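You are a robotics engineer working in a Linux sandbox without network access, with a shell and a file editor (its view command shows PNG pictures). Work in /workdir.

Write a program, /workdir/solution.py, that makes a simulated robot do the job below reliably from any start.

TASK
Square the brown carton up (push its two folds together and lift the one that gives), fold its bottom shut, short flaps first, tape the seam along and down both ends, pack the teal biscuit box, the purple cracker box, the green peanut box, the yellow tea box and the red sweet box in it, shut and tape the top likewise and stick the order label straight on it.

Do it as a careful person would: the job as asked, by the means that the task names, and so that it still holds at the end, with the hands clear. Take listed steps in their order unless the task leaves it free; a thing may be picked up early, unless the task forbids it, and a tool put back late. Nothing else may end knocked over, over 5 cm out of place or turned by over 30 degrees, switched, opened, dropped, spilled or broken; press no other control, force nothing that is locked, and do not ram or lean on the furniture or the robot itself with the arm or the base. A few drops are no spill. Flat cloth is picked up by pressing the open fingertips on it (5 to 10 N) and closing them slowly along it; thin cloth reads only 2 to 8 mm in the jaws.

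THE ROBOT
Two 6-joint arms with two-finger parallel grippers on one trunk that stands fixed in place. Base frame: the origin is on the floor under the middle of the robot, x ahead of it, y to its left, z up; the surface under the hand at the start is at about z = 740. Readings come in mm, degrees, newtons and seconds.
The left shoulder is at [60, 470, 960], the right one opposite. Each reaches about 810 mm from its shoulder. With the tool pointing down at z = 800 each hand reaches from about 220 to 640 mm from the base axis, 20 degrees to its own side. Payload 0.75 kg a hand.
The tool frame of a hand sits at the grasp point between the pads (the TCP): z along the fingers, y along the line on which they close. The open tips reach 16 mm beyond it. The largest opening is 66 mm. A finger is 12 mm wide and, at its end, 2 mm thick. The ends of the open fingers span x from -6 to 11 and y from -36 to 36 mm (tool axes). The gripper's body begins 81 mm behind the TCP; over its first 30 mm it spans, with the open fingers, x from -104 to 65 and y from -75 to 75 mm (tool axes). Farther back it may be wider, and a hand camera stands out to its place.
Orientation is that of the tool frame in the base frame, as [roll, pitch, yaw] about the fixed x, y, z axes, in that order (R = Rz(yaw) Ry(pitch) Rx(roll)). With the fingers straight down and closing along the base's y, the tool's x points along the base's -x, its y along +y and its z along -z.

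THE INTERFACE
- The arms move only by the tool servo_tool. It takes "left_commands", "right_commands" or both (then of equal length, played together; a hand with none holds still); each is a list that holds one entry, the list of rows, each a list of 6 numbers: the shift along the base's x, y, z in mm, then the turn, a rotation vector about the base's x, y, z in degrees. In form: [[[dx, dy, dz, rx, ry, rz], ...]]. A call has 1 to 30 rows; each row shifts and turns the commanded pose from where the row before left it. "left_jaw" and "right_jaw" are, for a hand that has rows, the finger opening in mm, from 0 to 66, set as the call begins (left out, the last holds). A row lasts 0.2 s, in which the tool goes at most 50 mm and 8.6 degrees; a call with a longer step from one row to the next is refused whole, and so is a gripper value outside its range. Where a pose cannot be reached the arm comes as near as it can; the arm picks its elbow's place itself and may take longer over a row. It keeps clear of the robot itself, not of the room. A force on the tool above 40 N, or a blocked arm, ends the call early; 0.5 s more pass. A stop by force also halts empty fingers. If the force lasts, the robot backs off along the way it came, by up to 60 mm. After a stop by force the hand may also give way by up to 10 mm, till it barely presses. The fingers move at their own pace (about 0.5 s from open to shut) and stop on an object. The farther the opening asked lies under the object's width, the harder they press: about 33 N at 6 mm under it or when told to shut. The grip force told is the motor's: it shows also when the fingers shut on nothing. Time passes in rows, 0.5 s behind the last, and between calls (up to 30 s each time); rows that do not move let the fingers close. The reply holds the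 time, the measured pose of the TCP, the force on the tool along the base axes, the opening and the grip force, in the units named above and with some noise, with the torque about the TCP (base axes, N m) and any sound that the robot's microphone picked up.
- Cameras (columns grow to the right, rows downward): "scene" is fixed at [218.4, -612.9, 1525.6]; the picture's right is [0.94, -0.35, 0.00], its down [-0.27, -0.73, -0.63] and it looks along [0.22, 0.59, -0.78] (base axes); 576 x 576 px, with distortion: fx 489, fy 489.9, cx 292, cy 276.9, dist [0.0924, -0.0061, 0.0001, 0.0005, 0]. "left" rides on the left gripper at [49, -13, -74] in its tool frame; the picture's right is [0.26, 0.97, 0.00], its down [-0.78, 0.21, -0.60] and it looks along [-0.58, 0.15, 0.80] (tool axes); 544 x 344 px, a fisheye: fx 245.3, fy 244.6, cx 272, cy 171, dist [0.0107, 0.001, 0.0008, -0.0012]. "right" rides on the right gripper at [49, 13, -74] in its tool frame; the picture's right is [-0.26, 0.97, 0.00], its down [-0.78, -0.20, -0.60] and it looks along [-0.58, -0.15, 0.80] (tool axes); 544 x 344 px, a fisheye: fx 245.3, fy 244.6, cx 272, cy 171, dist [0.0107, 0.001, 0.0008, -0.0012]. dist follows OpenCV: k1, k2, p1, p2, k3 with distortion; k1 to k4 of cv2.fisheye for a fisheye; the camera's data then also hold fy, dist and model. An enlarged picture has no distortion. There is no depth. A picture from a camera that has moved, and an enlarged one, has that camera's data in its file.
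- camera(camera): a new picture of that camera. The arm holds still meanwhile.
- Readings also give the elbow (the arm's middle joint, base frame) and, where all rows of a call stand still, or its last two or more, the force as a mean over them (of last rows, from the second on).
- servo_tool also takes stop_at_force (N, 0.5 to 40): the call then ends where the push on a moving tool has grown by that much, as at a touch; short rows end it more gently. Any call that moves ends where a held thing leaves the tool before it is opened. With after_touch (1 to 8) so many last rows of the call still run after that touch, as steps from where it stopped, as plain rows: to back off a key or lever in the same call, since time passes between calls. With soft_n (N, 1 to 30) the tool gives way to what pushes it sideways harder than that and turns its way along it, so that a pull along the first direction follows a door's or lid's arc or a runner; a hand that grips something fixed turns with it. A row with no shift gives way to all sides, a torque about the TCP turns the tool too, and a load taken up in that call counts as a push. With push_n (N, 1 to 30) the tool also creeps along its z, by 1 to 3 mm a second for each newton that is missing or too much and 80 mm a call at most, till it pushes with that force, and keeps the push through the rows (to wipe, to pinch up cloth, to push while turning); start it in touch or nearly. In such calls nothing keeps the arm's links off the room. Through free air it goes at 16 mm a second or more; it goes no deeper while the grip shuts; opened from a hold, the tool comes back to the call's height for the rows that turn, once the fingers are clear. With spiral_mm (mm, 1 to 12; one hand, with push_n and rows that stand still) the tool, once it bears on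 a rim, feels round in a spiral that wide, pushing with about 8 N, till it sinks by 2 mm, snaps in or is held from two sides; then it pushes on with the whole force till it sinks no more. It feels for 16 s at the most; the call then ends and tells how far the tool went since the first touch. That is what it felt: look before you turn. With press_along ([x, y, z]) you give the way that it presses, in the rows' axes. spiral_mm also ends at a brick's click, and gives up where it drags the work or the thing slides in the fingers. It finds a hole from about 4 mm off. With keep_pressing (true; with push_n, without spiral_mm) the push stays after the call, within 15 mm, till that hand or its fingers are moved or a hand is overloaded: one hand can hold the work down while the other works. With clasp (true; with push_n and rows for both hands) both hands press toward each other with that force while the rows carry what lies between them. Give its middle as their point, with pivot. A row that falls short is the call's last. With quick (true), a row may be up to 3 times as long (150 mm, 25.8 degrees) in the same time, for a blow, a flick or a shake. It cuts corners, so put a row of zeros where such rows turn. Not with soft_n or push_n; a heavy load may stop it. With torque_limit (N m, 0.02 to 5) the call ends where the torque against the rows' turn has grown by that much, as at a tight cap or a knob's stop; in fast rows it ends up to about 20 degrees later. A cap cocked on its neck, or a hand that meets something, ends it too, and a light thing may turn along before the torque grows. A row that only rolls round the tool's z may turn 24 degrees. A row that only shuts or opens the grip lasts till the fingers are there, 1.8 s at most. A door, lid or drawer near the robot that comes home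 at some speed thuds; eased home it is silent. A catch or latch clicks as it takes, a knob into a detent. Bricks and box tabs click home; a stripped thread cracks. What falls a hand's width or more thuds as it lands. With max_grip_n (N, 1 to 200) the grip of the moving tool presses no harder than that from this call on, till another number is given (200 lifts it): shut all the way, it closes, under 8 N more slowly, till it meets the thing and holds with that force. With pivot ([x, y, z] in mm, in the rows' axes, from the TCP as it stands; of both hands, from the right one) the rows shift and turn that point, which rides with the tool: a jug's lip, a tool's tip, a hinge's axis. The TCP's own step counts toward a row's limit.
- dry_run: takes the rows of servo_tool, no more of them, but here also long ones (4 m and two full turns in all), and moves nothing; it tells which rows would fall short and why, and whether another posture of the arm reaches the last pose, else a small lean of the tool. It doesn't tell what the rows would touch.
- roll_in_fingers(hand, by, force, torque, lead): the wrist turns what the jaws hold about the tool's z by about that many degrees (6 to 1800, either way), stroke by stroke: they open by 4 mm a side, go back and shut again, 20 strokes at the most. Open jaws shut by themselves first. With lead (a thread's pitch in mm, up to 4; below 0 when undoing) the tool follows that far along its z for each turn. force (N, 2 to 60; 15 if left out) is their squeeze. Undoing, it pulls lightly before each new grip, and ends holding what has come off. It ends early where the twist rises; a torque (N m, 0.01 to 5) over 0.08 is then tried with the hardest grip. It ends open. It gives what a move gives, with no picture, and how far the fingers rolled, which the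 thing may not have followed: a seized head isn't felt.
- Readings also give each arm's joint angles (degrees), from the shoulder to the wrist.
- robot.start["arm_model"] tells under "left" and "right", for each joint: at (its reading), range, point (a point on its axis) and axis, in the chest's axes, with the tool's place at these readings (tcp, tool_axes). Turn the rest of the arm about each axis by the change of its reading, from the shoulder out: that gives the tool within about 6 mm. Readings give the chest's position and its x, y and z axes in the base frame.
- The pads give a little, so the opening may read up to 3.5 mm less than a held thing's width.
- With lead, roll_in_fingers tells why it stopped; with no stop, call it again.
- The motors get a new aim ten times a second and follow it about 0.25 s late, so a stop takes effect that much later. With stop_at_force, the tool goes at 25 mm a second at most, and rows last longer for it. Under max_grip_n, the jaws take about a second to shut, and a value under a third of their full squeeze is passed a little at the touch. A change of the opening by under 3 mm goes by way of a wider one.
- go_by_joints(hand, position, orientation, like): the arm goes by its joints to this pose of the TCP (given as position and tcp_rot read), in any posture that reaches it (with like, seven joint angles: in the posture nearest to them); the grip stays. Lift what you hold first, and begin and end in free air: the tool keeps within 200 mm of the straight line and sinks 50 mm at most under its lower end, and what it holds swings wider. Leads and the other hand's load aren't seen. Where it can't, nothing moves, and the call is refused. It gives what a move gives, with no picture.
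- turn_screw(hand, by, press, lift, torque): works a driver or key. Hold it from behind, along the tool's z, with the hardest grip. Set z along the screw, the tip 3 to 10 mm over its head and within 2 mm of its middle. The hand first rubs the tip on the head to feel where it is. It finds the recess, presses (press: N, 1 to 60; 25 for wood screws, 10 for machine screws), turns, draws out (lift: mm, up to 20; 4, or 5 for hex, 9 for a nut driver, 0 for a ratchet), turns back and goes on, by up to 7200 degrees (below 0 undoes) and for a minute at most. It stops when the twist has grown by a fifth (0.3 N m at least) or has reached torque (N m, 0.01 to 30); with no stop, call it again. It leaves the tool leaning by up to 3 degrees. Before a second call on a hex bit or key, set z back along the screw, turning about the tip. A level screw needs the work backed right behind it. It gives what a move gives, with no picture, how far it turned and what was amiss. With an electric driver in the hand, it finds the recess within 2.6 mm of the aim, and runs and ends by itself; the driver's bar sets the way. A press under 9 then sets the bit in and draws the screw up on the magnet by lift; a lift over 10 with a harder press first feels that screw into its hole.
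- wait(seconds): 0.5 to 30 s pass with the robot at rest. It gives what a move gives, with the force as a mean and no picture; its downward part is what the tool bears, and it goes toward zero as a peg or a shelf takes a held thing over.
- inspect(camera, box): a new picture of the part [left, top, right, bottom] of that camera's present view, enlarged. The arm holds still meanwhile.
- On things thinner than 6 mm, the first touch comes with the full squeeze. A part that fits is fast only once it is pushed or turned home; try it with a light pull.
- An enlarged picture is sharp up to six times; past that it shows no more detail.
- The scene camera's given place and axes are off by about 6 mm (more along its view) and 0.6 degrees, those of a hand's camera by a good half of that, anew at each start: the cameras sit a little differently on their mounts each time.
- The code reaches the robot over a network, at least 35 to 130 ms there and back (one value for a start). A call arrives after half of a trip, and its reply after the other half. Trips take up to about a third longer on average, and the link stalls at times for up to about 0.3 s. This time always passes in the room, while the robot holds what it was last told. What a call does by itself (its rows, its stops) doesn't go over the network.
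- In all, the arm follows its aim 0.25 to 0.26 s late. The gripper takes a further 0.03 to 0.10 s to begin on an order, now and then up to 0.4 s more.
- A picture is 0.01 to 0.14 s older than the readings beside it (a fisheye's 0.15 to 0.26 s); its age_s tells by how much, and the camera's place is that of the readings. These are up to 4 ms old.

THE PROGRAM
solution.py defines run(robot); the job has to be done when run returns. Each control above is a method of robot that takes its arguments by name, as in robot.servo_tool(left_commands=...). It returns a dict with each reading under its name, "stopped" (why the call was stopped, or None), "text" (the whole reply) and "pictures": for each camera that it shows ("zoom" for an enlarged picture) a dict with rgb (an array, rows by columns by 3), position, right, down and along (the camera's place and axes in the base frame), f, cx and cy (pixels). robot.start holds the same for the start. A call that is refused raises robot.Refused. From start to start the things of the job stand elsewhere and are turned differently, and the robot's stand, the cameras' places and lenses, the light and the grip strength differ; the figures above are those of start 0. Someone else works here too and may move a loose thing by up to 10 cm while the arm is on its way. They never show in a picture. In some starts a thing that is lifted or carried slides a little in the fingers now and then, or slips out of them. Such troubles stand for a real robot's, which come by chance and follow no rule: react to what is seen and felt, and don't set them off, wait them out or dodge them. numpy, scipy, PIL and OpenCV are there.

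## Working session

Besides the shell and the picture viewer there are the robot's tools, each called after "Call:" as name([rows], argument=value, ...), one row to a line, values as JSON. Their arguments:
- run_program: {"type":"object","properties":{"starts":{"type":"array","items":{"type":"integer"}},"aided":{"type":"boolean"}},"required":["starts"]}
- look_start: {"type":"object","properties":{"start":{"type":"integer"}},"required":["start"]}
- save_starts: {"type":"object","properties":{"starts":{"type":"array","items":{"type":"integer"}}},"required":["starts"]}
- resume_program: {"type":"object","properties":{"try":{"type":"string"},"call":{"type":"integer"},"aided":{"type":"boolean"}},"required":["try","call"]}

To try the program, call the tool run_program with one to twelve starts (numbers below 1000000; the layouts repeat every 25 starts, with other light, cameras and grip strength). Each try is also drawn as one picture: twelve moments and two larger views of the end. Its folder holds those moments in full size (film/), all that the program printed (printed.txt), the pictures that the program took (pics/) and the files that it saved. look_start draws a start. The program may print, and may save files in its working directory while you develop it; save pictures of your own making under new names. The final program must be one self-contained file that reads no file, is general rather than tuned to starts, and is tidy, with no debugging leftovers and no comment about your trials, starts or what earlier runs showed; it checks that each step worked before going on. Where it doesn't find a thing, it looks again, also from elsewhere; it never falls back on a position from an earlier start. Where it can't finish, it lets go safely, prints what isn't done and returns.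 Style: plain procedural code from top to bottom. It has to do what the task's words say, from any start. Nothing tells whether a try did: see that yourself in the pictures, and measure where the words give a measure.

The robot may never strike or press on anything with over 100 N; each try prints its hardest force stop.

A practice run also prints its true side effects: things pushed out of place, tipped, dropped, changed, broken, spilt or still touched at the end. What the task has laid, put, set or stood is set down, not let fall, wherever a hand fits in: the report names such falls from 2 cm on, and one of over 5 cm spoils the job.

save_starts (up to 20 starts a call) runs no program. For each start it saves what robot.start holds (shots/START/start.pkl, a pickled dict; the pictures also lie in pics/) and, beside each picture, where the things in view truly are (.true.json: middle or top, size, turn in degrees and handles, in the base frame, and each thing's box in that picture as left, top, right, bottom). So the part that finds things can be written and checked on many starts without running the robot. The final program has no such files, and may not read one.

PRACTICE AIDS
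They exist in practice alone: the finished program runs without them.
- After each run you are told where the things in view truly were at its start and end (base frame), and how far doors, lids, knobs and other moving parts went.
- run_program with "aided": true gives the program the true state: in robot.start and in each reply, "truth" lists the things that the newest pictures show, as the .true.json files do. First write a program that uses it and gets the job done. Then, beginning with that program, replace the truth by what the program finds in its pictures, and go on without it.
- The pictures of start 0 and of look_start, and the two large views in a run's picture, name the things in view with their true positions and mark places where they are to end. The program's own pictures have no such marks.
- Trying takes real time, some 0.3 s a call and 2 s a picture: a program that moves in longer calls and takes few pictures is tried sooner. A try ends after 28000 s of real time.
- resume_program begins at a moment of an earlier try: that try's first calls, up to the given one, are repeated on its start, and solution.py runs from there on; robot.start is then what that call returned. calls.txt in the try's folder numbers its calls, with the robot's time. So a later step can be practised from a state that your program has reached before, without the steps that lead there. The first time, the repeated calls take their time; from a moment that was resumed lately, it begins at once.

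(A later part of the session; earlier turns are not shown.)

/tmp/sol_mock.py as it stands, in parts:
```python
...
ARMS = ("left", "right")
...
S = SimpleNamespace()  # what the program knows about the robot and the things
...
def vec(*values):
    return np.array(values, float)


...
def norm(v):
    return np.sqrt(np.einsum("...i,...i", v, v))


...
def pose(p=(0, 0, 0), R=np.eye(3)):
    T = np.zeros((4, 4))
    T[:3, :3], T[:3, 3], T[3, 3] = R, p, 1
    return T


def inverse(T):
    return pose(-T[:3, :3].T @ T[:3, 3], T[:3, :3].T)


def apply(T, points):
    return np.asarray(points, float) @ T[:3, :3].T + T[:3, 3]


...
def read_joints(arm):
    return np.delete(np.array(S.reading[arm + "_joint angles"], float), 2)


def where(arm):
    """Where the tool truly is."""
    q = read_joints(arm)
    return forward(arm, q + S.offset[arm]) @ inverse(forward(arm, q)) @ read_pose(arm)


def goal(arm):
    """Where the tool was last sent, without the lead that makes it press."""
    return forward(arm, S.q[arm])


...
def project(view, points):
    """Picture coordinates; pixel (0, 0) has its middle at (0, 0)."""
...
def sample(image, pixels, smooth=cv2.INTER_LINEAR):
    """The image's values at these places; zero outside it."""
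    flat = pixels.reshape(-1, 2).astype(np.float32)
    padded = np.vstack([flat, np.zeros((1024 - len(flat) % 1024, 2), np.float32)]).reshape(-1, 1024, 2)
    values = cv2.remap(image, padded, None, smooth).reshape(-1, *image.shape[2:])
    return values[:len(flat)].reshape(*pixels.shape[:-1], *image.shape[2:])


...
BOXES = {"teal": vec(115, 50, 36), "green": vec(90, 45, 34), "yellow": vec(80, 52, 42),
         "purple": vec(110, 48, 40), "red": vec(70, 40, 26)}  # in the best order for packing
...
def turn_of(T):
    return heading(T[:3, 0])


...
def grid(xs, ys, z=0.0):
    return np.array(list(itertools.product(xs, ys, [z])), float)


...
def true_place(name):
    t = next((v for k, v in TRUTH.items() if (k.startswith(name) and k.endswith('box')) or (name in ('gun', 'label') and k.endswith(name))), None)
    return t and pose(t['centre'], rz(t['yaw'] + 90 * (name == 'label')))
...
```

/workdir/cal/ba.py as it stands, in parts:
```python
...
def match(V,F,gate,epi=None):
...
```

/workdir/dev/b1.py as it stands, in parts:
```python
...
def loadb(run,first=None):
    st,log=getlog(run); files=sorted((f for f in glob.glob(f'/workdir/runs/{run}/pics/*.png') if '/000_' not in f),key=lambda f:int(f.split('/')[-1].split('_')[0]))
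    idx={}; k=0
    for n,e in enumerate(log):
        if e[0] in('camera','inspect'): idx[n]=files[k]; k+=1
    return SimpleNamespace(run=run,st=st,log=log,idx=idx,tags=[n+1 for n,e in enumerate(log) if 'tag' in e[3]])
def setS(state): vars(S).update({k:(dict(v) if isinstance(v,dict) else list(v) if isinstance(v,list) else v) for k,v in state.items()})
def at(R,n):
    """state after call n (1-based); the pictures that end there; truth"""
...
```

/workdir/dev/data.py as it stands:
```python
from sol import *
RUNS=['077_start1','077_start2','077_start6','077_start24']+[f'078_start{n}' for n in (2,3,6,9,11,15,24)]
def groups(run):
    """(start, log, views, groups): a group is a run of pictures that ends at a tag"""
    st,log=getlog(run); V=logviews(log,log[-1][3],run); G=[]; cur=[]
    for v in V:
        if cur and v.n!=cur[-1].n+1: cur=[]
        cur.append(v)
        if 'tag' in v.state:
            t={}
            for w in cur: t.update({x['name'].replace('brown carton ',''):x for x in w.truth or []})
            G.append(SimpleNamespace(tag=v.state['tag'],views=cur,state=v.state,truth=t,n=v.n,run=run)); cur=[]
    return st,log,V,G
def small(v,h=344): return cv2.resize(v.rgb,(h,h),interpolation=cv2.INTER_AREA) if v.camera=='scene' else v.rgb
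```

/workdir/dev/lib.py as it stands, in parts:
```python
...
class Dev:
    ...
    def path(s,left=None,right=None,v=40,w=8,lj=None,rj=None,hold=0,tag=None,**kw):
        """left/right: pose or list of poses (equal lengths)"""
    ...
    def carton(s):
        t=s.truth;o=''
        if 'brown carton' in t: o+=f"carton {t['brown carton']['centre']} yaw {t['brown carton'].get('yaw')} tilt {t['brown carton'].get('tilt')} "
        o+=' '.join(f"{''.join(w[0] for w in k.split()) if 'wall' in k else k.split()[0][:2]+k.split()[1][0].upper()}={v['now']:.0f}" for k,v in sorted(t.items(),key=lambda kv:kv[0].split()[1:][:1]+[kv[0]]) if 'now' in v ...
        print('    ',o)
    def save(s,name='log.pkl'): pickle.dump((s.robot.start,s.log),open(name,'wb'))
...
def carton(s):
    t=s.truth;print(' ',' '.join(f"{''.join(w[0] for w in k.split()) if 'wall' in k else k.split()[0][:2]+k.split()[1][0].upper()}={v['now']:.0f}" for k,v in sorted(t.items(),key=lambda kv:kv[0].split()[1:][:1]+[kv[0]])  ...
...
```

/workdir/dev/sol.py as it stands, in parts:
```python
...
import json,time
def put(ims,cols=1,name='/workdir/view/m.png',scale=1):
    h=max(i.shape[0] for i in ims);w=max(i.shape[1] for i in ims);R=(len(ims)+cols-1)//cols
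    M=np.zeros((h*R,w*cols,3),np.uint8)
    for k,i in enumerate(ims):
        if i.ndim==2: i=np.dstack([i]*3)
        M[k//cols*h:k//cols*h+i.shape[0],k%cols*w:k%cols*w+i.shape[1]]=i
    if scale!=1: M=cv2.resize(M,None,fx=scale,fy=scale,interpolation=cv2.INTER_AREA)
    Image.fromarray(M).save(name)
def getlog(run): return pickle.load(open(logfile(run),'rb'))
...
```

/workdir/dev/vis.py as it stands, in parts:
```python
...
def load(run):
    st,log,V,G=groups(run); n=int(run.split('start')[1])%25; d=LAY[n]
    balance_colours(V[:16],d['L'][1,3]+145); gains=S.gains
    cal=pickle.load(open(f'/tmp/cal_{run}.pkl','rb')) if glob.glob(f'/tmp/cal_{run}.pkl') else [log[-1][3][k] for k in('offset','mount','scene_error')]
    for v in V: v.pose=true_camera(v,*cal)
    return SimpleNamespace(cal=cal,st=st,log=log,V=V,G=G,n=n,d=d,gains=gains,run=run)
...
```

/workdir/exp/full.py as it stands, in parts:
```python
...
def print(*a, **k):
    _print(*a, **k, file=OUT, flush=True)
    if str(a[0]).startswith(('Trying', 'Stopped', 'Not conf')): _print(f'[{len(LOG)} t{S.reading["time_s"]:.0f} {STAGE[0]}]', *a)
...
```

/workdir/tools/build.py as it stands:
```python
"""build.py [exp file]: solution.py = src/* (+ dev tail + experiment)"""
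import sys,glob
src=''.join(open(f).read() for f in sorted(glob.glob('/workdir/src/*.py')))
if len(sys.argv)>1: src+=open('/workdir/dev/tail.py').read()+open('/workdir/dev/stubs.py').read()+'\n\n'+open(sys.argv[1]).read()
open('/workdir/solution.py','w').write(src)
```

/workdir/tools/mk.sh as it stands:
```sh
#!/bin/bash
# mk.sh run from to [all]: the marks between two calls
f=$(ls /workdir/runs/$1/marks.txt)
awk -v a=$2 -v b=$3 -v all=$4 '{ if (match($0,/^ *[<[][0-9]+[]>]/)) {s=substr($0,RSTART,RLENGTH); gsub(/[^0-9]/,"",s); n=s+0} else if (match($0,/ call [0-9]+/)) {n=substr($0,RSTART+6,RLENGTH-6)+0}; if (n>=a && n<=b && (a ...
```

Call:
run_program(starts=[2], aided=true)

```text
start 2: the program ran to its end; ended at 100 s after 36 calls; force stops 0; side effects: none; picture: runs/082_start2/film.png
truly, at the start (base frame, mm): brown carton middle [434.0, 50.0, 742.0], turned -90.0 degrees; teal biscuit box middle [359.0, 225.0, 758.0], turned 2.0 degrees; brown carton inside top [384.0, 50.0, 818.0], turned -90.0 degrees; purple cracker box middle [319.0, 326.0, 760.0], turned 175.0 degrees; green peanut box middle [509.0, 253.0, 757.0], turned -135.0 degrees; yellow tea box middle [667.0, 123.0, 761.0], turned 96.0 degrees; red sweet box middle [606.0, 313.0, 753.0], turned -93.0 degrees; order label middle [649.0, -145.0, 815.0], turned -90.0 degrees; brown carton back bottom flap middle [340.0, -100.0, 751.0], turned to 0.0 degrees (shut 90.0, open 0.0); brown carton front bottom flap middle [340.0, 50.0, 742.0], turned to 0.0 degrees (shut 90.0, open 0.0); brown carton back wall middle [434.0, -100.0, 751.0], turned to 178.0 degrees (shut 90.0, open 0.0); brown carton left bottom flap middle [344.0, 85.0, 748.0], turned to 0.0 degrees (shut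 90.0, open 0.0); brown carton left wall middle [434.0, 85.0, 748.0], turned to 2.0 degrees (shut 90.0, open 0.0); brown carton back top flap middle [528.0, -100.0, 751.0], turned to 0.0 degrees (shut 90.0, open 0.0); brown carton front top flap middle [528.0, 50.0, 742.0], turned to 0.0 degrees (shut 90.0, open 0.0); brown carton left top flap middle [524.0, 85.0, 748.0], turned to 0.0 degrees (shut 90.0, open 0.0)
truly, at the end (base frame, mm): brown carton middle [434.0, 50.0, 742.0], turned -90.0 degrees; teal biscuit box middle [359.0, 225.0, 758.0], turned 2.0 degrees; brown carton inside top [384.0, 50.0, 818.0], turned -90.0 degrees; purple cracker box middle [319.0, 326.0, 760.0], turned 175.0 degrees; green peanut box middle [509.0, 253.0, 757.0], turned -135.0 degrees; yellow tea box middle [667.0, 123.0, 761.0], turned 96.0 degrees; red sweet box middle [606.0, 313.0, 753.0], turned -93.0 degrees; order label middle [649.0, -145.0, 815.0], turned -90.0 degrees; red tape gun middle [473.0, -316.0, 769.0], turned 2.0 degrees; label feeder middle [675.0, -145.0, 777.0], turned -90.0 degrees; brown carton back top flap middle [528.0, -100.0, 751.0], turned to 0.0 degrees (shut 90.0, open 0.0); brown carton back wall middle [434.0, -100.0, 751.0], turned to 178.0 degrees (shut 90.0, open 0.0); silver stem middle [600.0, -462.0, 796.0], turned 90.0 degrees
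truly, parts that move: brown carton back bottom flap turns from 90 (shut) to 0 (open) degrees: 0 at the start, 0 to 0 on the way, 0 at the end; brown carton front bottom flap turns from 90 (shut) to 0 (open) degrees: 0 at the start, 0 to 0 on the way, 0 at the end; brown carton back wall turns from 90 (shut) to 0 (open) degrees: 178 at the start, 178 to 178 on the way, 178 at the end; brown carton left bottom flap turns from 90 (shut) to 0 (open) degrees: 0 at the start, 0 to 0 on the way, 0 at the end; brown carton left wall turns from 90 (shut) to 0 (open) degrees: 2 at the start, 2 to 2 on the way, 2 at the end; brown carton back top flap turns from 90 (shut) to 0 (open) degrees: 0 at the start, 0 to 0 on the way, 0 at the end; brown carton front top flap turns from 90 (shut) to 0 (open) degrees: 0 at the start, 0 to 0 on the way, 0 at the end; brown carton left top flap turns from 90 (shut) to 0 (open) degrees: 0 at the start, 0 to 0 on the way, 0 at the end
0 None None [ 20.  -1.  93. 108.  14. -45.] [ 0.  0. -0.  2.  0. -2.] 1.3 time_s: 11.2 left_position: [244.2, 454.9, 1029.3] left_tcp_rot: [179.9, 20.3, 174.9] left_contact_f
1 None None [  18.   -3.   98.   12.  -14. -113.] [-1. -1. -2. -0.  5. -0.] 2.5 time_s: 21.3 left_position: [244.2, 455.0, 1029.0] left_tcp_rot: [179.8, 20.3, 174.9] left_contact_f
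2 None out of reach [ 25.  -9.  97.  69.  14. -47.] [  1.  -0.  -2. -71.  19.  72.] 1.3 time_s: 29.2 left_position: [244.2, 455.0, 1028.9] left_tcp_rot: [179.8, 20.3, 174.9] left_contact_f
3 None out of reach [ 19. -17.  98. -71.  14. -57.] [  -1.   -1.   -5.  116.   23. -116.] 2.2 time_s: 38.6 left_position: [244.2, 455.0, 1028.9] left_tcp_rot: [179.8, 20.4, 174.9] left_contact_f
4 None out of reach [ 25. -14. 100. 115.  14. 111.] [ 1. -0. -0.  7. 14. -7.] 1.2 time_s: 53.2 left_position: [244.2, 454.9, 1028.9] left_tcp_rot: [179.8, 20.4, 174.8] left_contact_f
5 None None [ 24.  -9.  96. -81.  14. 113.] [  -0.   -1.   -3.  161.   28. -161.] 2.5 time_s: 64.3 left_position: [244.2, 454.9, 1028.9] left_tcp_rot: [179.8, 20.4, 174.8] left_contact_f
6 None out of reach [  26.   -8.  108. -110.   14.    7.] [  0.   1.  -2.  41.  18. -42.] 0.9 time_s: 73.0 left_position: [244.2, 454.9, 1028.9] left_tcp_rot: [179.8, 20.4, 174.8] left_contact_f
7 None out of reach [27. -8. 95. 82. 14.  2.] [ -0.  -2.  -1. -87.  18.  88.] 1.8 time_s: 83.5 left_position: [244.2, 454.9, 1028.9] left_tcp_rot: [179.8, 20.4, 174.8] left_contact_f
8 None out of reach [ 26.  -6. 106. -74.  14.  73.] [  2.   2.  -4.  30.  16. -32.] 1.2 time_s: 89.9 left_position: [244.2, 454.9, 1028.9] left_tcp_rot: [179.8, 20.4, 174.8] left_contact_f
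9 None out of reach [  27.   -2.   99.  -54.   14. -118.] [ -0.  -2.  -4.  54.  18. -55.] 1.9 time_s: 99.0 left_position: [244.2, 454.9, 1028.9] left_tcp_rot: [179.8, 20.4, 174.8] left_contact_f
```

```bash
cd /workdir; python3 tools/build.py exp/full.py >/dev/null; cat > /tmp/sg.py <<'E'
import sys; sys.path.insert(0,'/workdir/dev')
from b1 import *
import collections
pts=[]; seg=[]
for run in sorted(glob.glob('/workdir/runs/08[01]_start1*')):
    run=run.split('/')[-1]
    try: st,log=getlog(run)
    except Exception as e: print(run,e); continue
    cur={a:None for a in ARMS}
    for n,(name,kw,r,s) in enumerate(log):
        if 'left_position' not in r or 'load' not in s: continue
        for a in ARMS:
            l=s['load'][a].name; q=np.delete(np.array(r[a+'_joint angles']),2)
            if l!=(cur[a] and cur[a][0]):
                if cur[a] and cur[a][0]: seg.append((run[-3:],a,cur[a][0],np.array(cur[a][1])))
                cur[a]=(l,[]) if l else None
            if l: cur[a][1].append(q)
            if l=='gun' and name=='servo_tool' and 'right_commands' in kw and not s['force'][a].any(): pts.append((q[2]-11.31,norm(vec(*r[a+'_contact_force'])-(0,0,-5.5)),bool(r['stopped']),int(run[-3:]),n))
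pickle.dump((pts,seg),open('/tmp/sg.pkl','wb'))
for kind in ('gun','box','label'):
    C=collections.Counter()
    for run,a,l,Q in seg:
        if (l if l in('gun','label') else 'box' if l in BOXES else '')==kind:
            sg=''.join(k for k,_ in itertools.groupby('+' if x>0 else '-' for x in Q[:,4])); C[sg]+=1
    print(kind,dict(C))
print('gun: first q / min bend', [(run,int(Q[0,3]),int(Q[0,4]),int(Q[0,5]),int(Q[:,2].min()-11.3)) for run,a,l,Q in seg if l=='gun'])
P=np.array(pts)
for lo,hi in ((0,20),(20,24),(24,28),(28,32),(32,40),(40,55),(55,90),(90,180)):
    m=(P[:,0]>=lo)&(P[:,0]<hi); 
    if m.any(): print(lo,hi,m.sum(),np.percentile(P[m,1],(50,90,100)).round(),int(P[m,2].sum()))
E
timeout 550 python3 /tmp/sg.py
```

```text
gun {'+': 29}
box {'+': 95, '+-': 1}
label {'-+': 3}
gun: first q / min bend [('104', -37, 27, -114, 29), ('105', -13, 38, -162, 33), ('105', -12, 38, -164, 37), ('105', -12, 38, -164, 50), ('107', -6, 33, -161, 43), ('107', -11, 35, -152, 56), ('107', -6, 34, -161, 39), ('107', -8, 35, -158, 38), ('110', -42, 27, -117, 33), ('110', -41, 27, -119, 43), ('129', -36, 26, -114, 47), ('129', -32, 23, -124, 54), ('130', -14, 39, -160, 30), ('132', -7, 34, -161, 37), ('132', -7, 34, -160, 36), ('132', -7, 34, -160, 27), ('132', -6, 38, -161, 24), ('137', 4, 33, 161, 29), ('137', 5, 33, 159, 47), ('138', 42, 19, 120, 45), ('139', -36, 25, -124, 46), ('141', -42, 31, -109, 45), ('142', -35, 24, -148, 45), ('145', -40, 19, -125, 42), ('145', -39, 19, -125, 40), ('146', -37, 20, -122, 37), ('147', -46, 29, -98, 31), ('147', -46, 28, -99, 5), ('149', -20, 33, -164, 34)]
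0 20 4 [17. 21. 22.] 0
20 24 3 [12. 17. 18.] 2
24 28 6 [ 5. 15. 16.] 1
28 32 7 [24. 31. 37.] 1
32 40 23 [17. 23. 25.] 1
40 55 183 [16. 23. 25.] 0
55 90 162 [13. 19. 22.] 0
90 180 182 [ 6.  8. 13.] 0
```

```bash
cd /workdir; tools/mk.sh 081_start132 735 760 all | cut -c1-230 | tail -22; grep -B3 "out of reach" runs/081_start129/marks.txt | cut -c1-200 | head -12; grep -h "short by" runs/081_start129/calls.txt | head -3 | cut -c1-300
```

```text
  <735> held gun 88 [array([0.7, 1.1]), array([0.5, 1.1])] [-55.2 -17.3  -7.9] beta 54
[738] landed |L [ 80   1 117] e[0 3 2] r0 F[ 0  0 26] w62 |R [-137  -17  302] e[-3 -2 -7] r1 F[0 0 7] w22 >>heard: rip
[739] first half |L [ 80   1 117] e[0 3 2] r1 F[ 1  0 26] w62 |R [-88 -14 303] e[-4  1 -6] r1 F[ -5 -11   4] w22 >>heard: rip, rip
[744] steady |L [ 59 -64 118] e[-1 -2  3] r0 F[ 4 -1 27] w0 |R [-86 -14 303] e[-3  1 -6] r1 F[-2 -8  1] w22
[745] second half |L [ 59 -64 118] e[-1 -2  3] r1 F[ 3 -1 28] w0 |R [ 62 -15 304] e[-3  0 -5] r1 F[-3 10 -2] w22 >>heard: rip, rip, rip
  <750> held gun 123 [array([0.7, 1. ]), array([1. , 0.9])] [-49.7 -17.7  -9.7] beta 53
  [752] STOP stopped in row 1 (right hand): the force on the tool passed its limit at 40 N (the readings are from after the stop); the commanded pose is now the measured one
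[753] touch |L [ 58 -64 119] e[-2 -2  4] r1 F[1 0 1] w0 |R [207 -37 249] e[-51 -20  19] r5 F[ 13 -18  -7] w22 >>heard: snap
[754] last end |L [ 58 -64 119] e[-2 -2  4] r1 F[1 1 0] w0 |R [206 -39 231] e[-52 -22  37] r6 F[1 1 5] w22 >>heard: rip
[755] cut |L [ 58 -64 119] e[-2 -2  4] r1 F[1 0 0] w0 |R [146 -32 283] e[-45 -14  42] r6 F[  7 -12   7] w22
[757] away |L [ 58 -64 119] e[-2 -2  4] r1 F[0 1 1] w0 |R [  5 -23 384] e[-2 -5 22] r2 F[ 0 -3 -9] w22
== put_gun_back [] call 758 t 1311 cpu 158
   -> [415.  90.] 100
== slide_carton [] call 593 t 1059 cpu 191
  <602> carton slr ok [133, 130, 133] 0.55/0.8 0.94/0.5 [386. -66.] h147 legs 0 [90, 90, 90, 90] moved 1,0,0 err -0,-2,-0.3 TRUE h147 legs 0 [0, 92, 90, 90] 1.1s
Trying again: the arms were stopped: out of reach.
--
   -> [415.  90.] 100
== slide_carton [] call 617 t 1096 cpu 199
  <626> carton slr ok [131, 130, 130] 0.54/0.8 0.94/0.5 [386. -66.] h147 legs 0 [90, 90, 90, 90] moved 0,1,0 err -1,-2,-0.4 TRUE h147 legs 0 [0, 92, 90, 90] 0.8s
Trying again: the arms were stopped: out of reach.
--
   -> [415.  90.] 100
== slide_carton [] call 642 t 1136 cpu 206
```

```bash
cd /workdir; cat > /tmp/c132.py <<'E'
import sys; sys.path.insert(0,'/workdir/dev')
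from b1 import *
R=loadb('081_start132')
for n in range(744,756):
    name,kw,r,st=R.log[n]
    if name!='servo_tool': continue
    setS(st); S.reading=r; W=S.carton.pose; a='right'
    print(n+1,len(kw.get('right_commands',[[]])[0]),'q',read_joints(a).round(),'goal',S.q[a].round(),'roller',apply(inverse(W)@where(a),S.load[a].contact).round(),apply(inverse(W)@goal(a),S.load[a].contact).round(),'F',r['right_contact_force'],r['stopped'] and 'STOP', [l for l in r['text'].split('\n') if 'short' in l or 'row' in l][:1])
print(state if 0 else '', S.carton.pose[:3,3], turn_of(S.carton.pose))
V=at(R,750); put(*[v.rgb for v in V]) if 0 else Image.fromarray(np.hstack([cv2.resize(v.rgb,(int(v.rgb.shape[1]*500/v.rgb.shape[0]),500)) for v in V])).save('/workdir/view/m.png')
E
timeout 200 python3 /tmp/c132.py
```

```text
745 21 q [57. 12. 81. -4. 54.  9.] goal [57. 12. 81. -5. 52.  8.] roller [ 93.   3. 122.] [ 98.  -0. 127.] F [-4.1, -9.6, -2.1] None []
746 30 q [ 88.  35.  57. -54.  83.  30.] goal [ 88.  35.  58. -55.  81.  28.] roller [109.  -3. 141.] [108.  -0. 137.] F [-0.2, -15.9, -6.9] None []
747 17 q [ 95.  54.  39. -64.  93.  26.] goal [ 95.  54.  41. -65.  91.  25.] roller [135.  -3. 118.] [133.  -0. 108.] F [-0.8, 0.1, 0.4] None []
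751 1 q [ 94.  54.  43. -64.  91.  28.] goal [ 95.  52.  45. -65.  89.  27.] roller [133.  -0. 103.] [133.  -0. 108.] F [-2.3, 36.5, -8.7] None []
752 1 q [ 94.  54.  44. -64.  90.  29.] goal [ 95.  52.  45. -65.  89.  27.] roller [132.   2.  94.] [133.  -0. 108.] F [2.6, -15.4, -4.8] STOP ['stopped in row 1 (right hand): the force on the tool passed its limit at 40 N (the readings are from after the stop); the commanded pose is now the measured one']
753 6 q [ 89.  50.  46. -66.  90.  27.] goal [ 94.  51.  48. -65.  88.  28.] roller [ 71. -10. 133.] [126.  -0. 108.] F [1.3, 22.3, -7.3] None []
754 9 q [ 89.  50.  50. -68.  89.  28.] goal [ 94.  53.  51. -65.  86.  33.] roller [ 63. -14. 123.] [126.  -0.  73.] F [-0.9, -0.2, 5.2] None []
755 21 q [ 79.  27.  71. -51.  69.  32.] goal [ 84.  29.  73. -49.  65.  38.] roller [ 64. -17. 123.] [126.  -0.  73.] F [1.9, 13.8, 6.6] None []
756 6 q [ 87.  33.  62. -47.  74.  37.] goal [ 87.  34.  65. -48.  71.  37.] roller [167.  -9. 102.] [166.  -0.  75.] F [-0.5, -14.5, -6.9] None []
 [405.9 -73.8 740. ] 141.17392388771668
```

View /workdir/view/m.png

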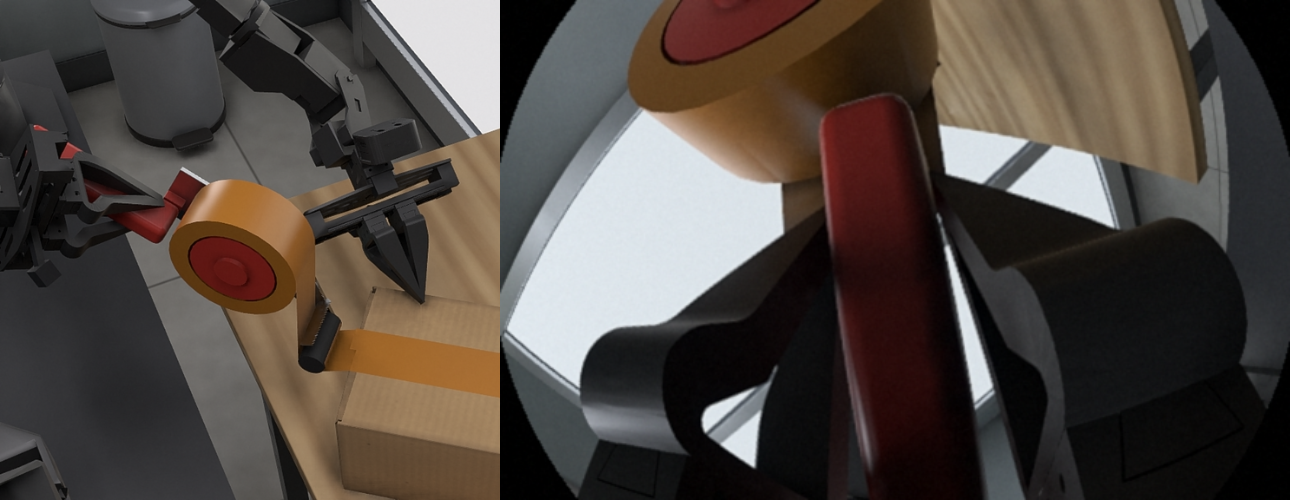

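```bash
cd /workdir; cat > /tmp/c132.py <<'E'
import sys; sys.path.insert(0,'/workdir/dev')
from b1 import *
R=loadb('081_start132')
for n in range(746,756):
    name,kw,r,st=R.log[n]
    if 'right_position' not in r: continue
    setS(st); S.reading=r; a='right'
    print(n+1,name,round(r['time_s'],1),np.array(kw.get('right_commands',[[[0]*6]])[0]).sum(0).round(1),'read',r['right_position'],'cmd',S.command[a][:3,3].round(),'trim',S.trim[a].round(1),'slack',S.slack[a].round(1), r['right_contact_force'])
print(R.log[751][2]['text'][:1200])
E
timeout 200 python3 /tmp/c132.py
```

```text
747 servo_tool 1292.0 [-47.5  38.6 -62.5  -9.  -10.3  -0.4] read [193.5, 104.8, 990.9] cmd [ 195.  104. 1001.] trim [-0.  0. -0. -0.  0.  0.] slack [ 1.   1.   1.  -0.4 -1.   1. ] [-0.8, 0.1, 0.4]
749 wait 1293.2 [0 0 0 0 0 0] read [193.5, 104.8, 990.4] cmd [ 195.  104. 1001.] trim [-0.  0. -0. -0.  0.  0.] slack [ 1.   1.   1.  -0.4 -1.   1. ] [-0.5, -0.7, -0.3]
751 servo_tool 1294.2 [ 7.7 -3.2 14.1  2.1 -0.4  0.6] read [198.3, 103.7, 971.8] cmd [ 203.  101. 1015.] trim [-0.  0. -0. -0.  0.  0.] slack [-0.5 -1.   1.  -1.  -1.   1. ] [-2.3, 36.5, -8.7]
752 servo_tool 1295.1 [ 1.4 -3.   5.1  0.2  0.7  0.3] read [198.9, 102.0, 962.5] cmd [ 204.   98. 1020.] trim [-0.1 -1.6  1.6  0.2 -0.6  0. ] slack [-1. -1.  1.  1. -1.  1.] [2.6, -15.4, -4.8]
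753 servo_tool 1296.8 [ 59.2 -24.2  51.8   0.6  -2.8  -4.2] read [256.4, 81.6, 996.5] cmd [ 258.   78. 1014.] trim [0. 0. 0. 0. 0. 0.] slack [-1. -1.  1.  0. -1.  1.] [1.3, 22.3, -7.3]
754 servo_tool 1299.2 [  0.5   2.3 -51.5  -1.9  -0.2   0.1] read [258.4, 81.8, 978.6] cmd [259.  80. 963.] trim [0. 0. 0. 0. 0. 0.] slack [-1.   1.   1.  -0.9 -1.   1. ] [-0.9, -0.2, 5.2]
755 servo_tool 1303.9 [ 43.6 -48.   61.8  19.1  18.4   2.9] read [302.3, 35.5, 1034.2] cmd [ 302.   32. 1025.] trim [0. 0. 0. 0. 0. 0.] slack [-1.  -1.   1.   1.  -1.  -0.2] [1.9, 13.8, 6.6]
756 servo_tool 1305.7 [-72.7  48.6  -7.5   2.4   2.4   2.9] read [229.4, 79.7, 1022.1] cmd [ 229.   81. 1017.] trim [0. 0. 0. 0. 0. 0.] slack [ 1.  1. -1.  1.  1. -1.] [-0.5, -14.5, -6.9]
time_s: 1295.1
left_position: [414.9, 28.2, 873.9]
left_tcp_rot: [178.0, 59.5, 92.5]
left_contact_force: [-0.8, 0.4, 1.9]
left_moment: [0.19, -0.18, 0.14]
left_gripper_width: 0.0
left_grasp_force: 25.9
left_joint angles: [38.5, 33.2, 0.0, 99.5, -87.5, -38.9, 57.3]
left_elbow: [228.1, 337.1, 1178.9]
right_position: [198.9, 102.0, 962.5]
right_tcp_rot: [-117.2, 18.3, -99.2]
right_contact_force: [2.6, -15.4, -4.8]
right_moment: [0.28, 0.12, 0.23]
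right_gripper_width: 21.8
right_grasp_force: 32.4
right_joint angles: [94.1, 53.5, 0.0, 44.5, -63.9, 90.3, 29.3]
right_elbow: [39.9, -194.1, 1090.8]
right joints allow a turn about the tool's z of: [140.0, -200.0]
chest position: [0.0, 0.1, 960.1]
chest axes: [[1.0, 0.0, 0.0], [0.0, 1.0, 0.0], [0.0, 0.0, 1.0]]
stops so far: 1, the hardest at 40 N
stopped in row 1 (right hand): the force on the tool passed its limit at 40 N (the readings are from after the stop); the commanded pose is now the measured one
```

```bash
cd /workdir; python3 - <<'E'
import re,glob,numpy as np
rows=[]
for f in glob.glob('runs/08[01]_start1*/marks.txt')+glob.glob('runs/079_start1*/marks.txt'):
    for l in open(f):
        m=re.match(r'\s+<(\d+)> (teal|green|yellow|purple|red) (\w+) (ok|NO) \[([-\d, ]+)\] ([\d.]+)/([\d.]+) ([\d.]+)/([\d.]+) .* err (-?\d+),(-?\d+),(-?[\d.]+)',l)
        if m: rows.append((f.split('/')[1][-3:],int(m[1]),m[2],m[3],m[4],max(map(int,m[5].split(','))),*map(float,m.groups()[5:]),'END' in l or 'SIDE' in l))
print(len(rows))
good=[r for r in rows if r[4]=='ok' and np.hypot(r[10],r[11])<20 and not r[13]]
A=np.array([r[5:10] for r in good]); print('good pct (score, edges, vis, colour, vis)'); print(np.percentile(A,(0,1,3,10,50),axis=0).round(2))
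print('lowest edges',[(r[0],r[1],r[2],r[3],r[5],r[6],r[8]) for r in sorted(good,key=lambda r:r[6])[:8]])
seen=set()
for r in rows:
    if r not in good and (r[0],r[2],r[3],r[4],r[13]) not in seen: seen.add((r[0],r[2],r[3],r[4],r[13])); print(r)
E
```

```text
640
good pct (score, edges, vis, colour, vis)
[[3.000e+01 4.000e-01 2.000e-01 4.300e-01 2.000e-01]
 [4.002e+01 4.700e-01 3.000e-01 4.400e-01 2.000e-01]
 [4.806e+01 5.100e-01 3.000e-01 4.900e-01 2.000e-01]
 [7.300e+01 5.800e-01 6.000e-01 5.900e-01 4.200e-01]
 [4.130e+02 6.900e-01 3.500e+00 8.200e-01 3.000e+00]]
lowest edges [('111', 27, 'red', 'lrlr', 238, 0.4, 0.69), ('123', 491, 'red', 'sr', 37, 0.41, 0.98), ('145', 27, 'yellow', 'lrlr', 510, 0.42, 0.83), ('145', 27, 'red', 'lrlr', 338, 0.42, 0.8), ('106', 27, 'purple', 'lrlr', 493, 0.45, 0.8), ('111', 27, 'yellow', 'lrlr', 564, 0.47, 0.76), ('101', 27, 'purple', 'lrlr', 420, 0.47, 0.75), ('106', 27, 'purple', 'lrlr', 492, 0.47, 0.81)]
('146', 27, 'green', 'lrlr', 'ok', 317, 0.25, 4.0, 0.8, 3.5, -31.0, -916.0, 33.2, False)
('107', 452, 'yellow', 'sl', 'ok', 33, 0.3, 0.7, 0.72, 0.6, 34.0, 16.0, -40.6, False)
('107', 475, 'yellow', 's', 'ok', 84, 0.52, 0.8, 0.9, 0.6, 9.0, 31.0, -84.8, False)
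('107', 536, 'yellow', 's', 'ok', 97, 0.65, 0.8, 0.88, 0.6, 4.0, 18.0, -86.1, True)
('107', 540, 'yellow', 'sl', 'ok', 109, 0.54, 1.0, 0.86, 0.8, 4.0, 18.0, -86.1, True)
('139', 346, 'red', 'sl', 'NO', 22, 0.7, 0.9, 0.0, 0.6, -27.0, -221.0, 62.8, False)
('139', 351, 'red', 'ls', 'ok', 63, 0.53, 0.8, 0.98, 0.6, -447.0, -870.0, 55.4, False)
('145', 360, 'teal', 's', 'NO', 11, 0.8, 0.2, 0.16, 0.1, -6.0, -2.0, 3.8, False)
('145', 546, 'red', 'sl', 'ok', 48, 0.36, 0.7, 0.89, 0.5, -5.0, -2.0, 86.0, True)
('142', 358, 'green', 's', 'NO', 2, 0.8, 0.1, 0.0, 0.0, 4.0, -3.0, 3.9, False)
('142', 431, 'yellow', 's', 'NO', 1, 0.64, 0.2, 0.0, 0.0, -146.0, -2.0, 69.5, False)
('142', 436, 'yellow', 'ls', 'NO', 13, 0.78, 0.2, 0.0, 0.0, -146.0, -2.0, 69.5, False)
('138', 286, 'teal', 'sr', 'NO', 5, 0.79, 0.1, 1.0, 0.0, 60.0, 21.0, 1.0, False)
('138', 292, 'teal', 's', 'NO', 0, 0.0, 0.0, 0.0, 0.0, 60.0, 21.0, 1.0, False)
('138', 373, 'green', 'sl', 'NO', 45, 0.69, 0.9, 0.24, 0.7, 4.0, -9.0, -5.0, False)
('138', 379, 'green', 's', 'NO', 32, 0.67, 0.7, 0.24, 0.6, 4.0, -9.0, -5.0, False)
('138', 384, 'green', 'ls', 'NO', 4, 0.83, 0.2, 0.0, 0.0, 4.0, -9.0, -5.0, False)
('138', 389, 'green', 'rs', 'NO', 4, 0.73, 0.2, 0.0, 0.0, 4.0, -9.0, -5.0, False)
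('130', 284, 'teal', 's', 'NO', 0, 0.83, 0.0, 0.0, 0.0, 3.0, 0.0, -0.4, False)
('123', 375, 'yellow', 'sr', 'ok', 56, 0.59, 0.4, 0.97, 0.3, -9.0, -3.0, 7.1, True)
('123', 539, 'green', 's', 'NO', 37, 0.73, 0.6, 0.23, 0.6, -3.0, 1.0, 0.1, False)
('123', 553, 'green', 'sr', 'NO', 66, 0.72, 0.8, 0.29, 0.7, -4.0, 2.0, 0.1, False)
('101', 27, 'purple', 'lrlr', 'ok', 476, 0.45, 3.7, 0.78, 3.0, -2.0, -2.0, -4.4, True)
('100', 434, 'yellow', 's', 'NO', 1, 0.79, 0.0, 0.0, 0.0, -3.0, -4.0, -0.8, False)
('102', 27, 'green', 'lrlr', 'ok', 347, 0.21, 3.7, 0.94, 3.2, 136.0, -961.0, 44.2, False)
```

```bash
cd /workdir; cat > /tmp/g2.py <<'E'
import sys; sys.path.insert(0,'/workdir/dev')
from b1 import *
for run,n in (('081_start138',379),('079_start123',539),('081_start146',14)):
    R=loadb(run)
    if n==14: n=27
    V=at(R,n); v=V[-1] if n==27 else V[0]
    if n==27: setS(R.log[27][3])
    T=true_place('green'); P=apply(T,grid(np.linspace(-38,38,9),np.linspace(-17,17,5),17))
    rgb=cv2.GaussianBlur(np.float32(v.rgb*S.gains[v.camera]),(0,0),0.8); c=sample(rgb,project(v,P)); h=cv2.cvtColor(c[None],cv2.COLOR_RGB2HSV)[0]
    print(run,np.median(c,0).round(),np.percentile(h,(20,50,80),axis=0).round(2).tolist(),S.gains[v.camera].round(2))
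E
timeout 200 python3 /tmp/g2.py
```

```text
081_start138 [159. 164. 149.] [[51.75, 0.09, 156.4], [78.89, 0.09, 163.98], [85.71, 0.12, 195.7]] [1.2 1.  0.9]
079_start123 [121. 134. 128.] [[134.51, 0.07, 115.41], [165.38, 0.09, 133.98], [173.55, 0.12, 139.52]] [1.9 2.  2. ]
081_start146 [144. 142. 110.] [[35.02, 0.18, 133.35], [73.92, 0.23, 155.42], [125.02, 0.38, 187.8]] [1.4 1.3 1.4]
```

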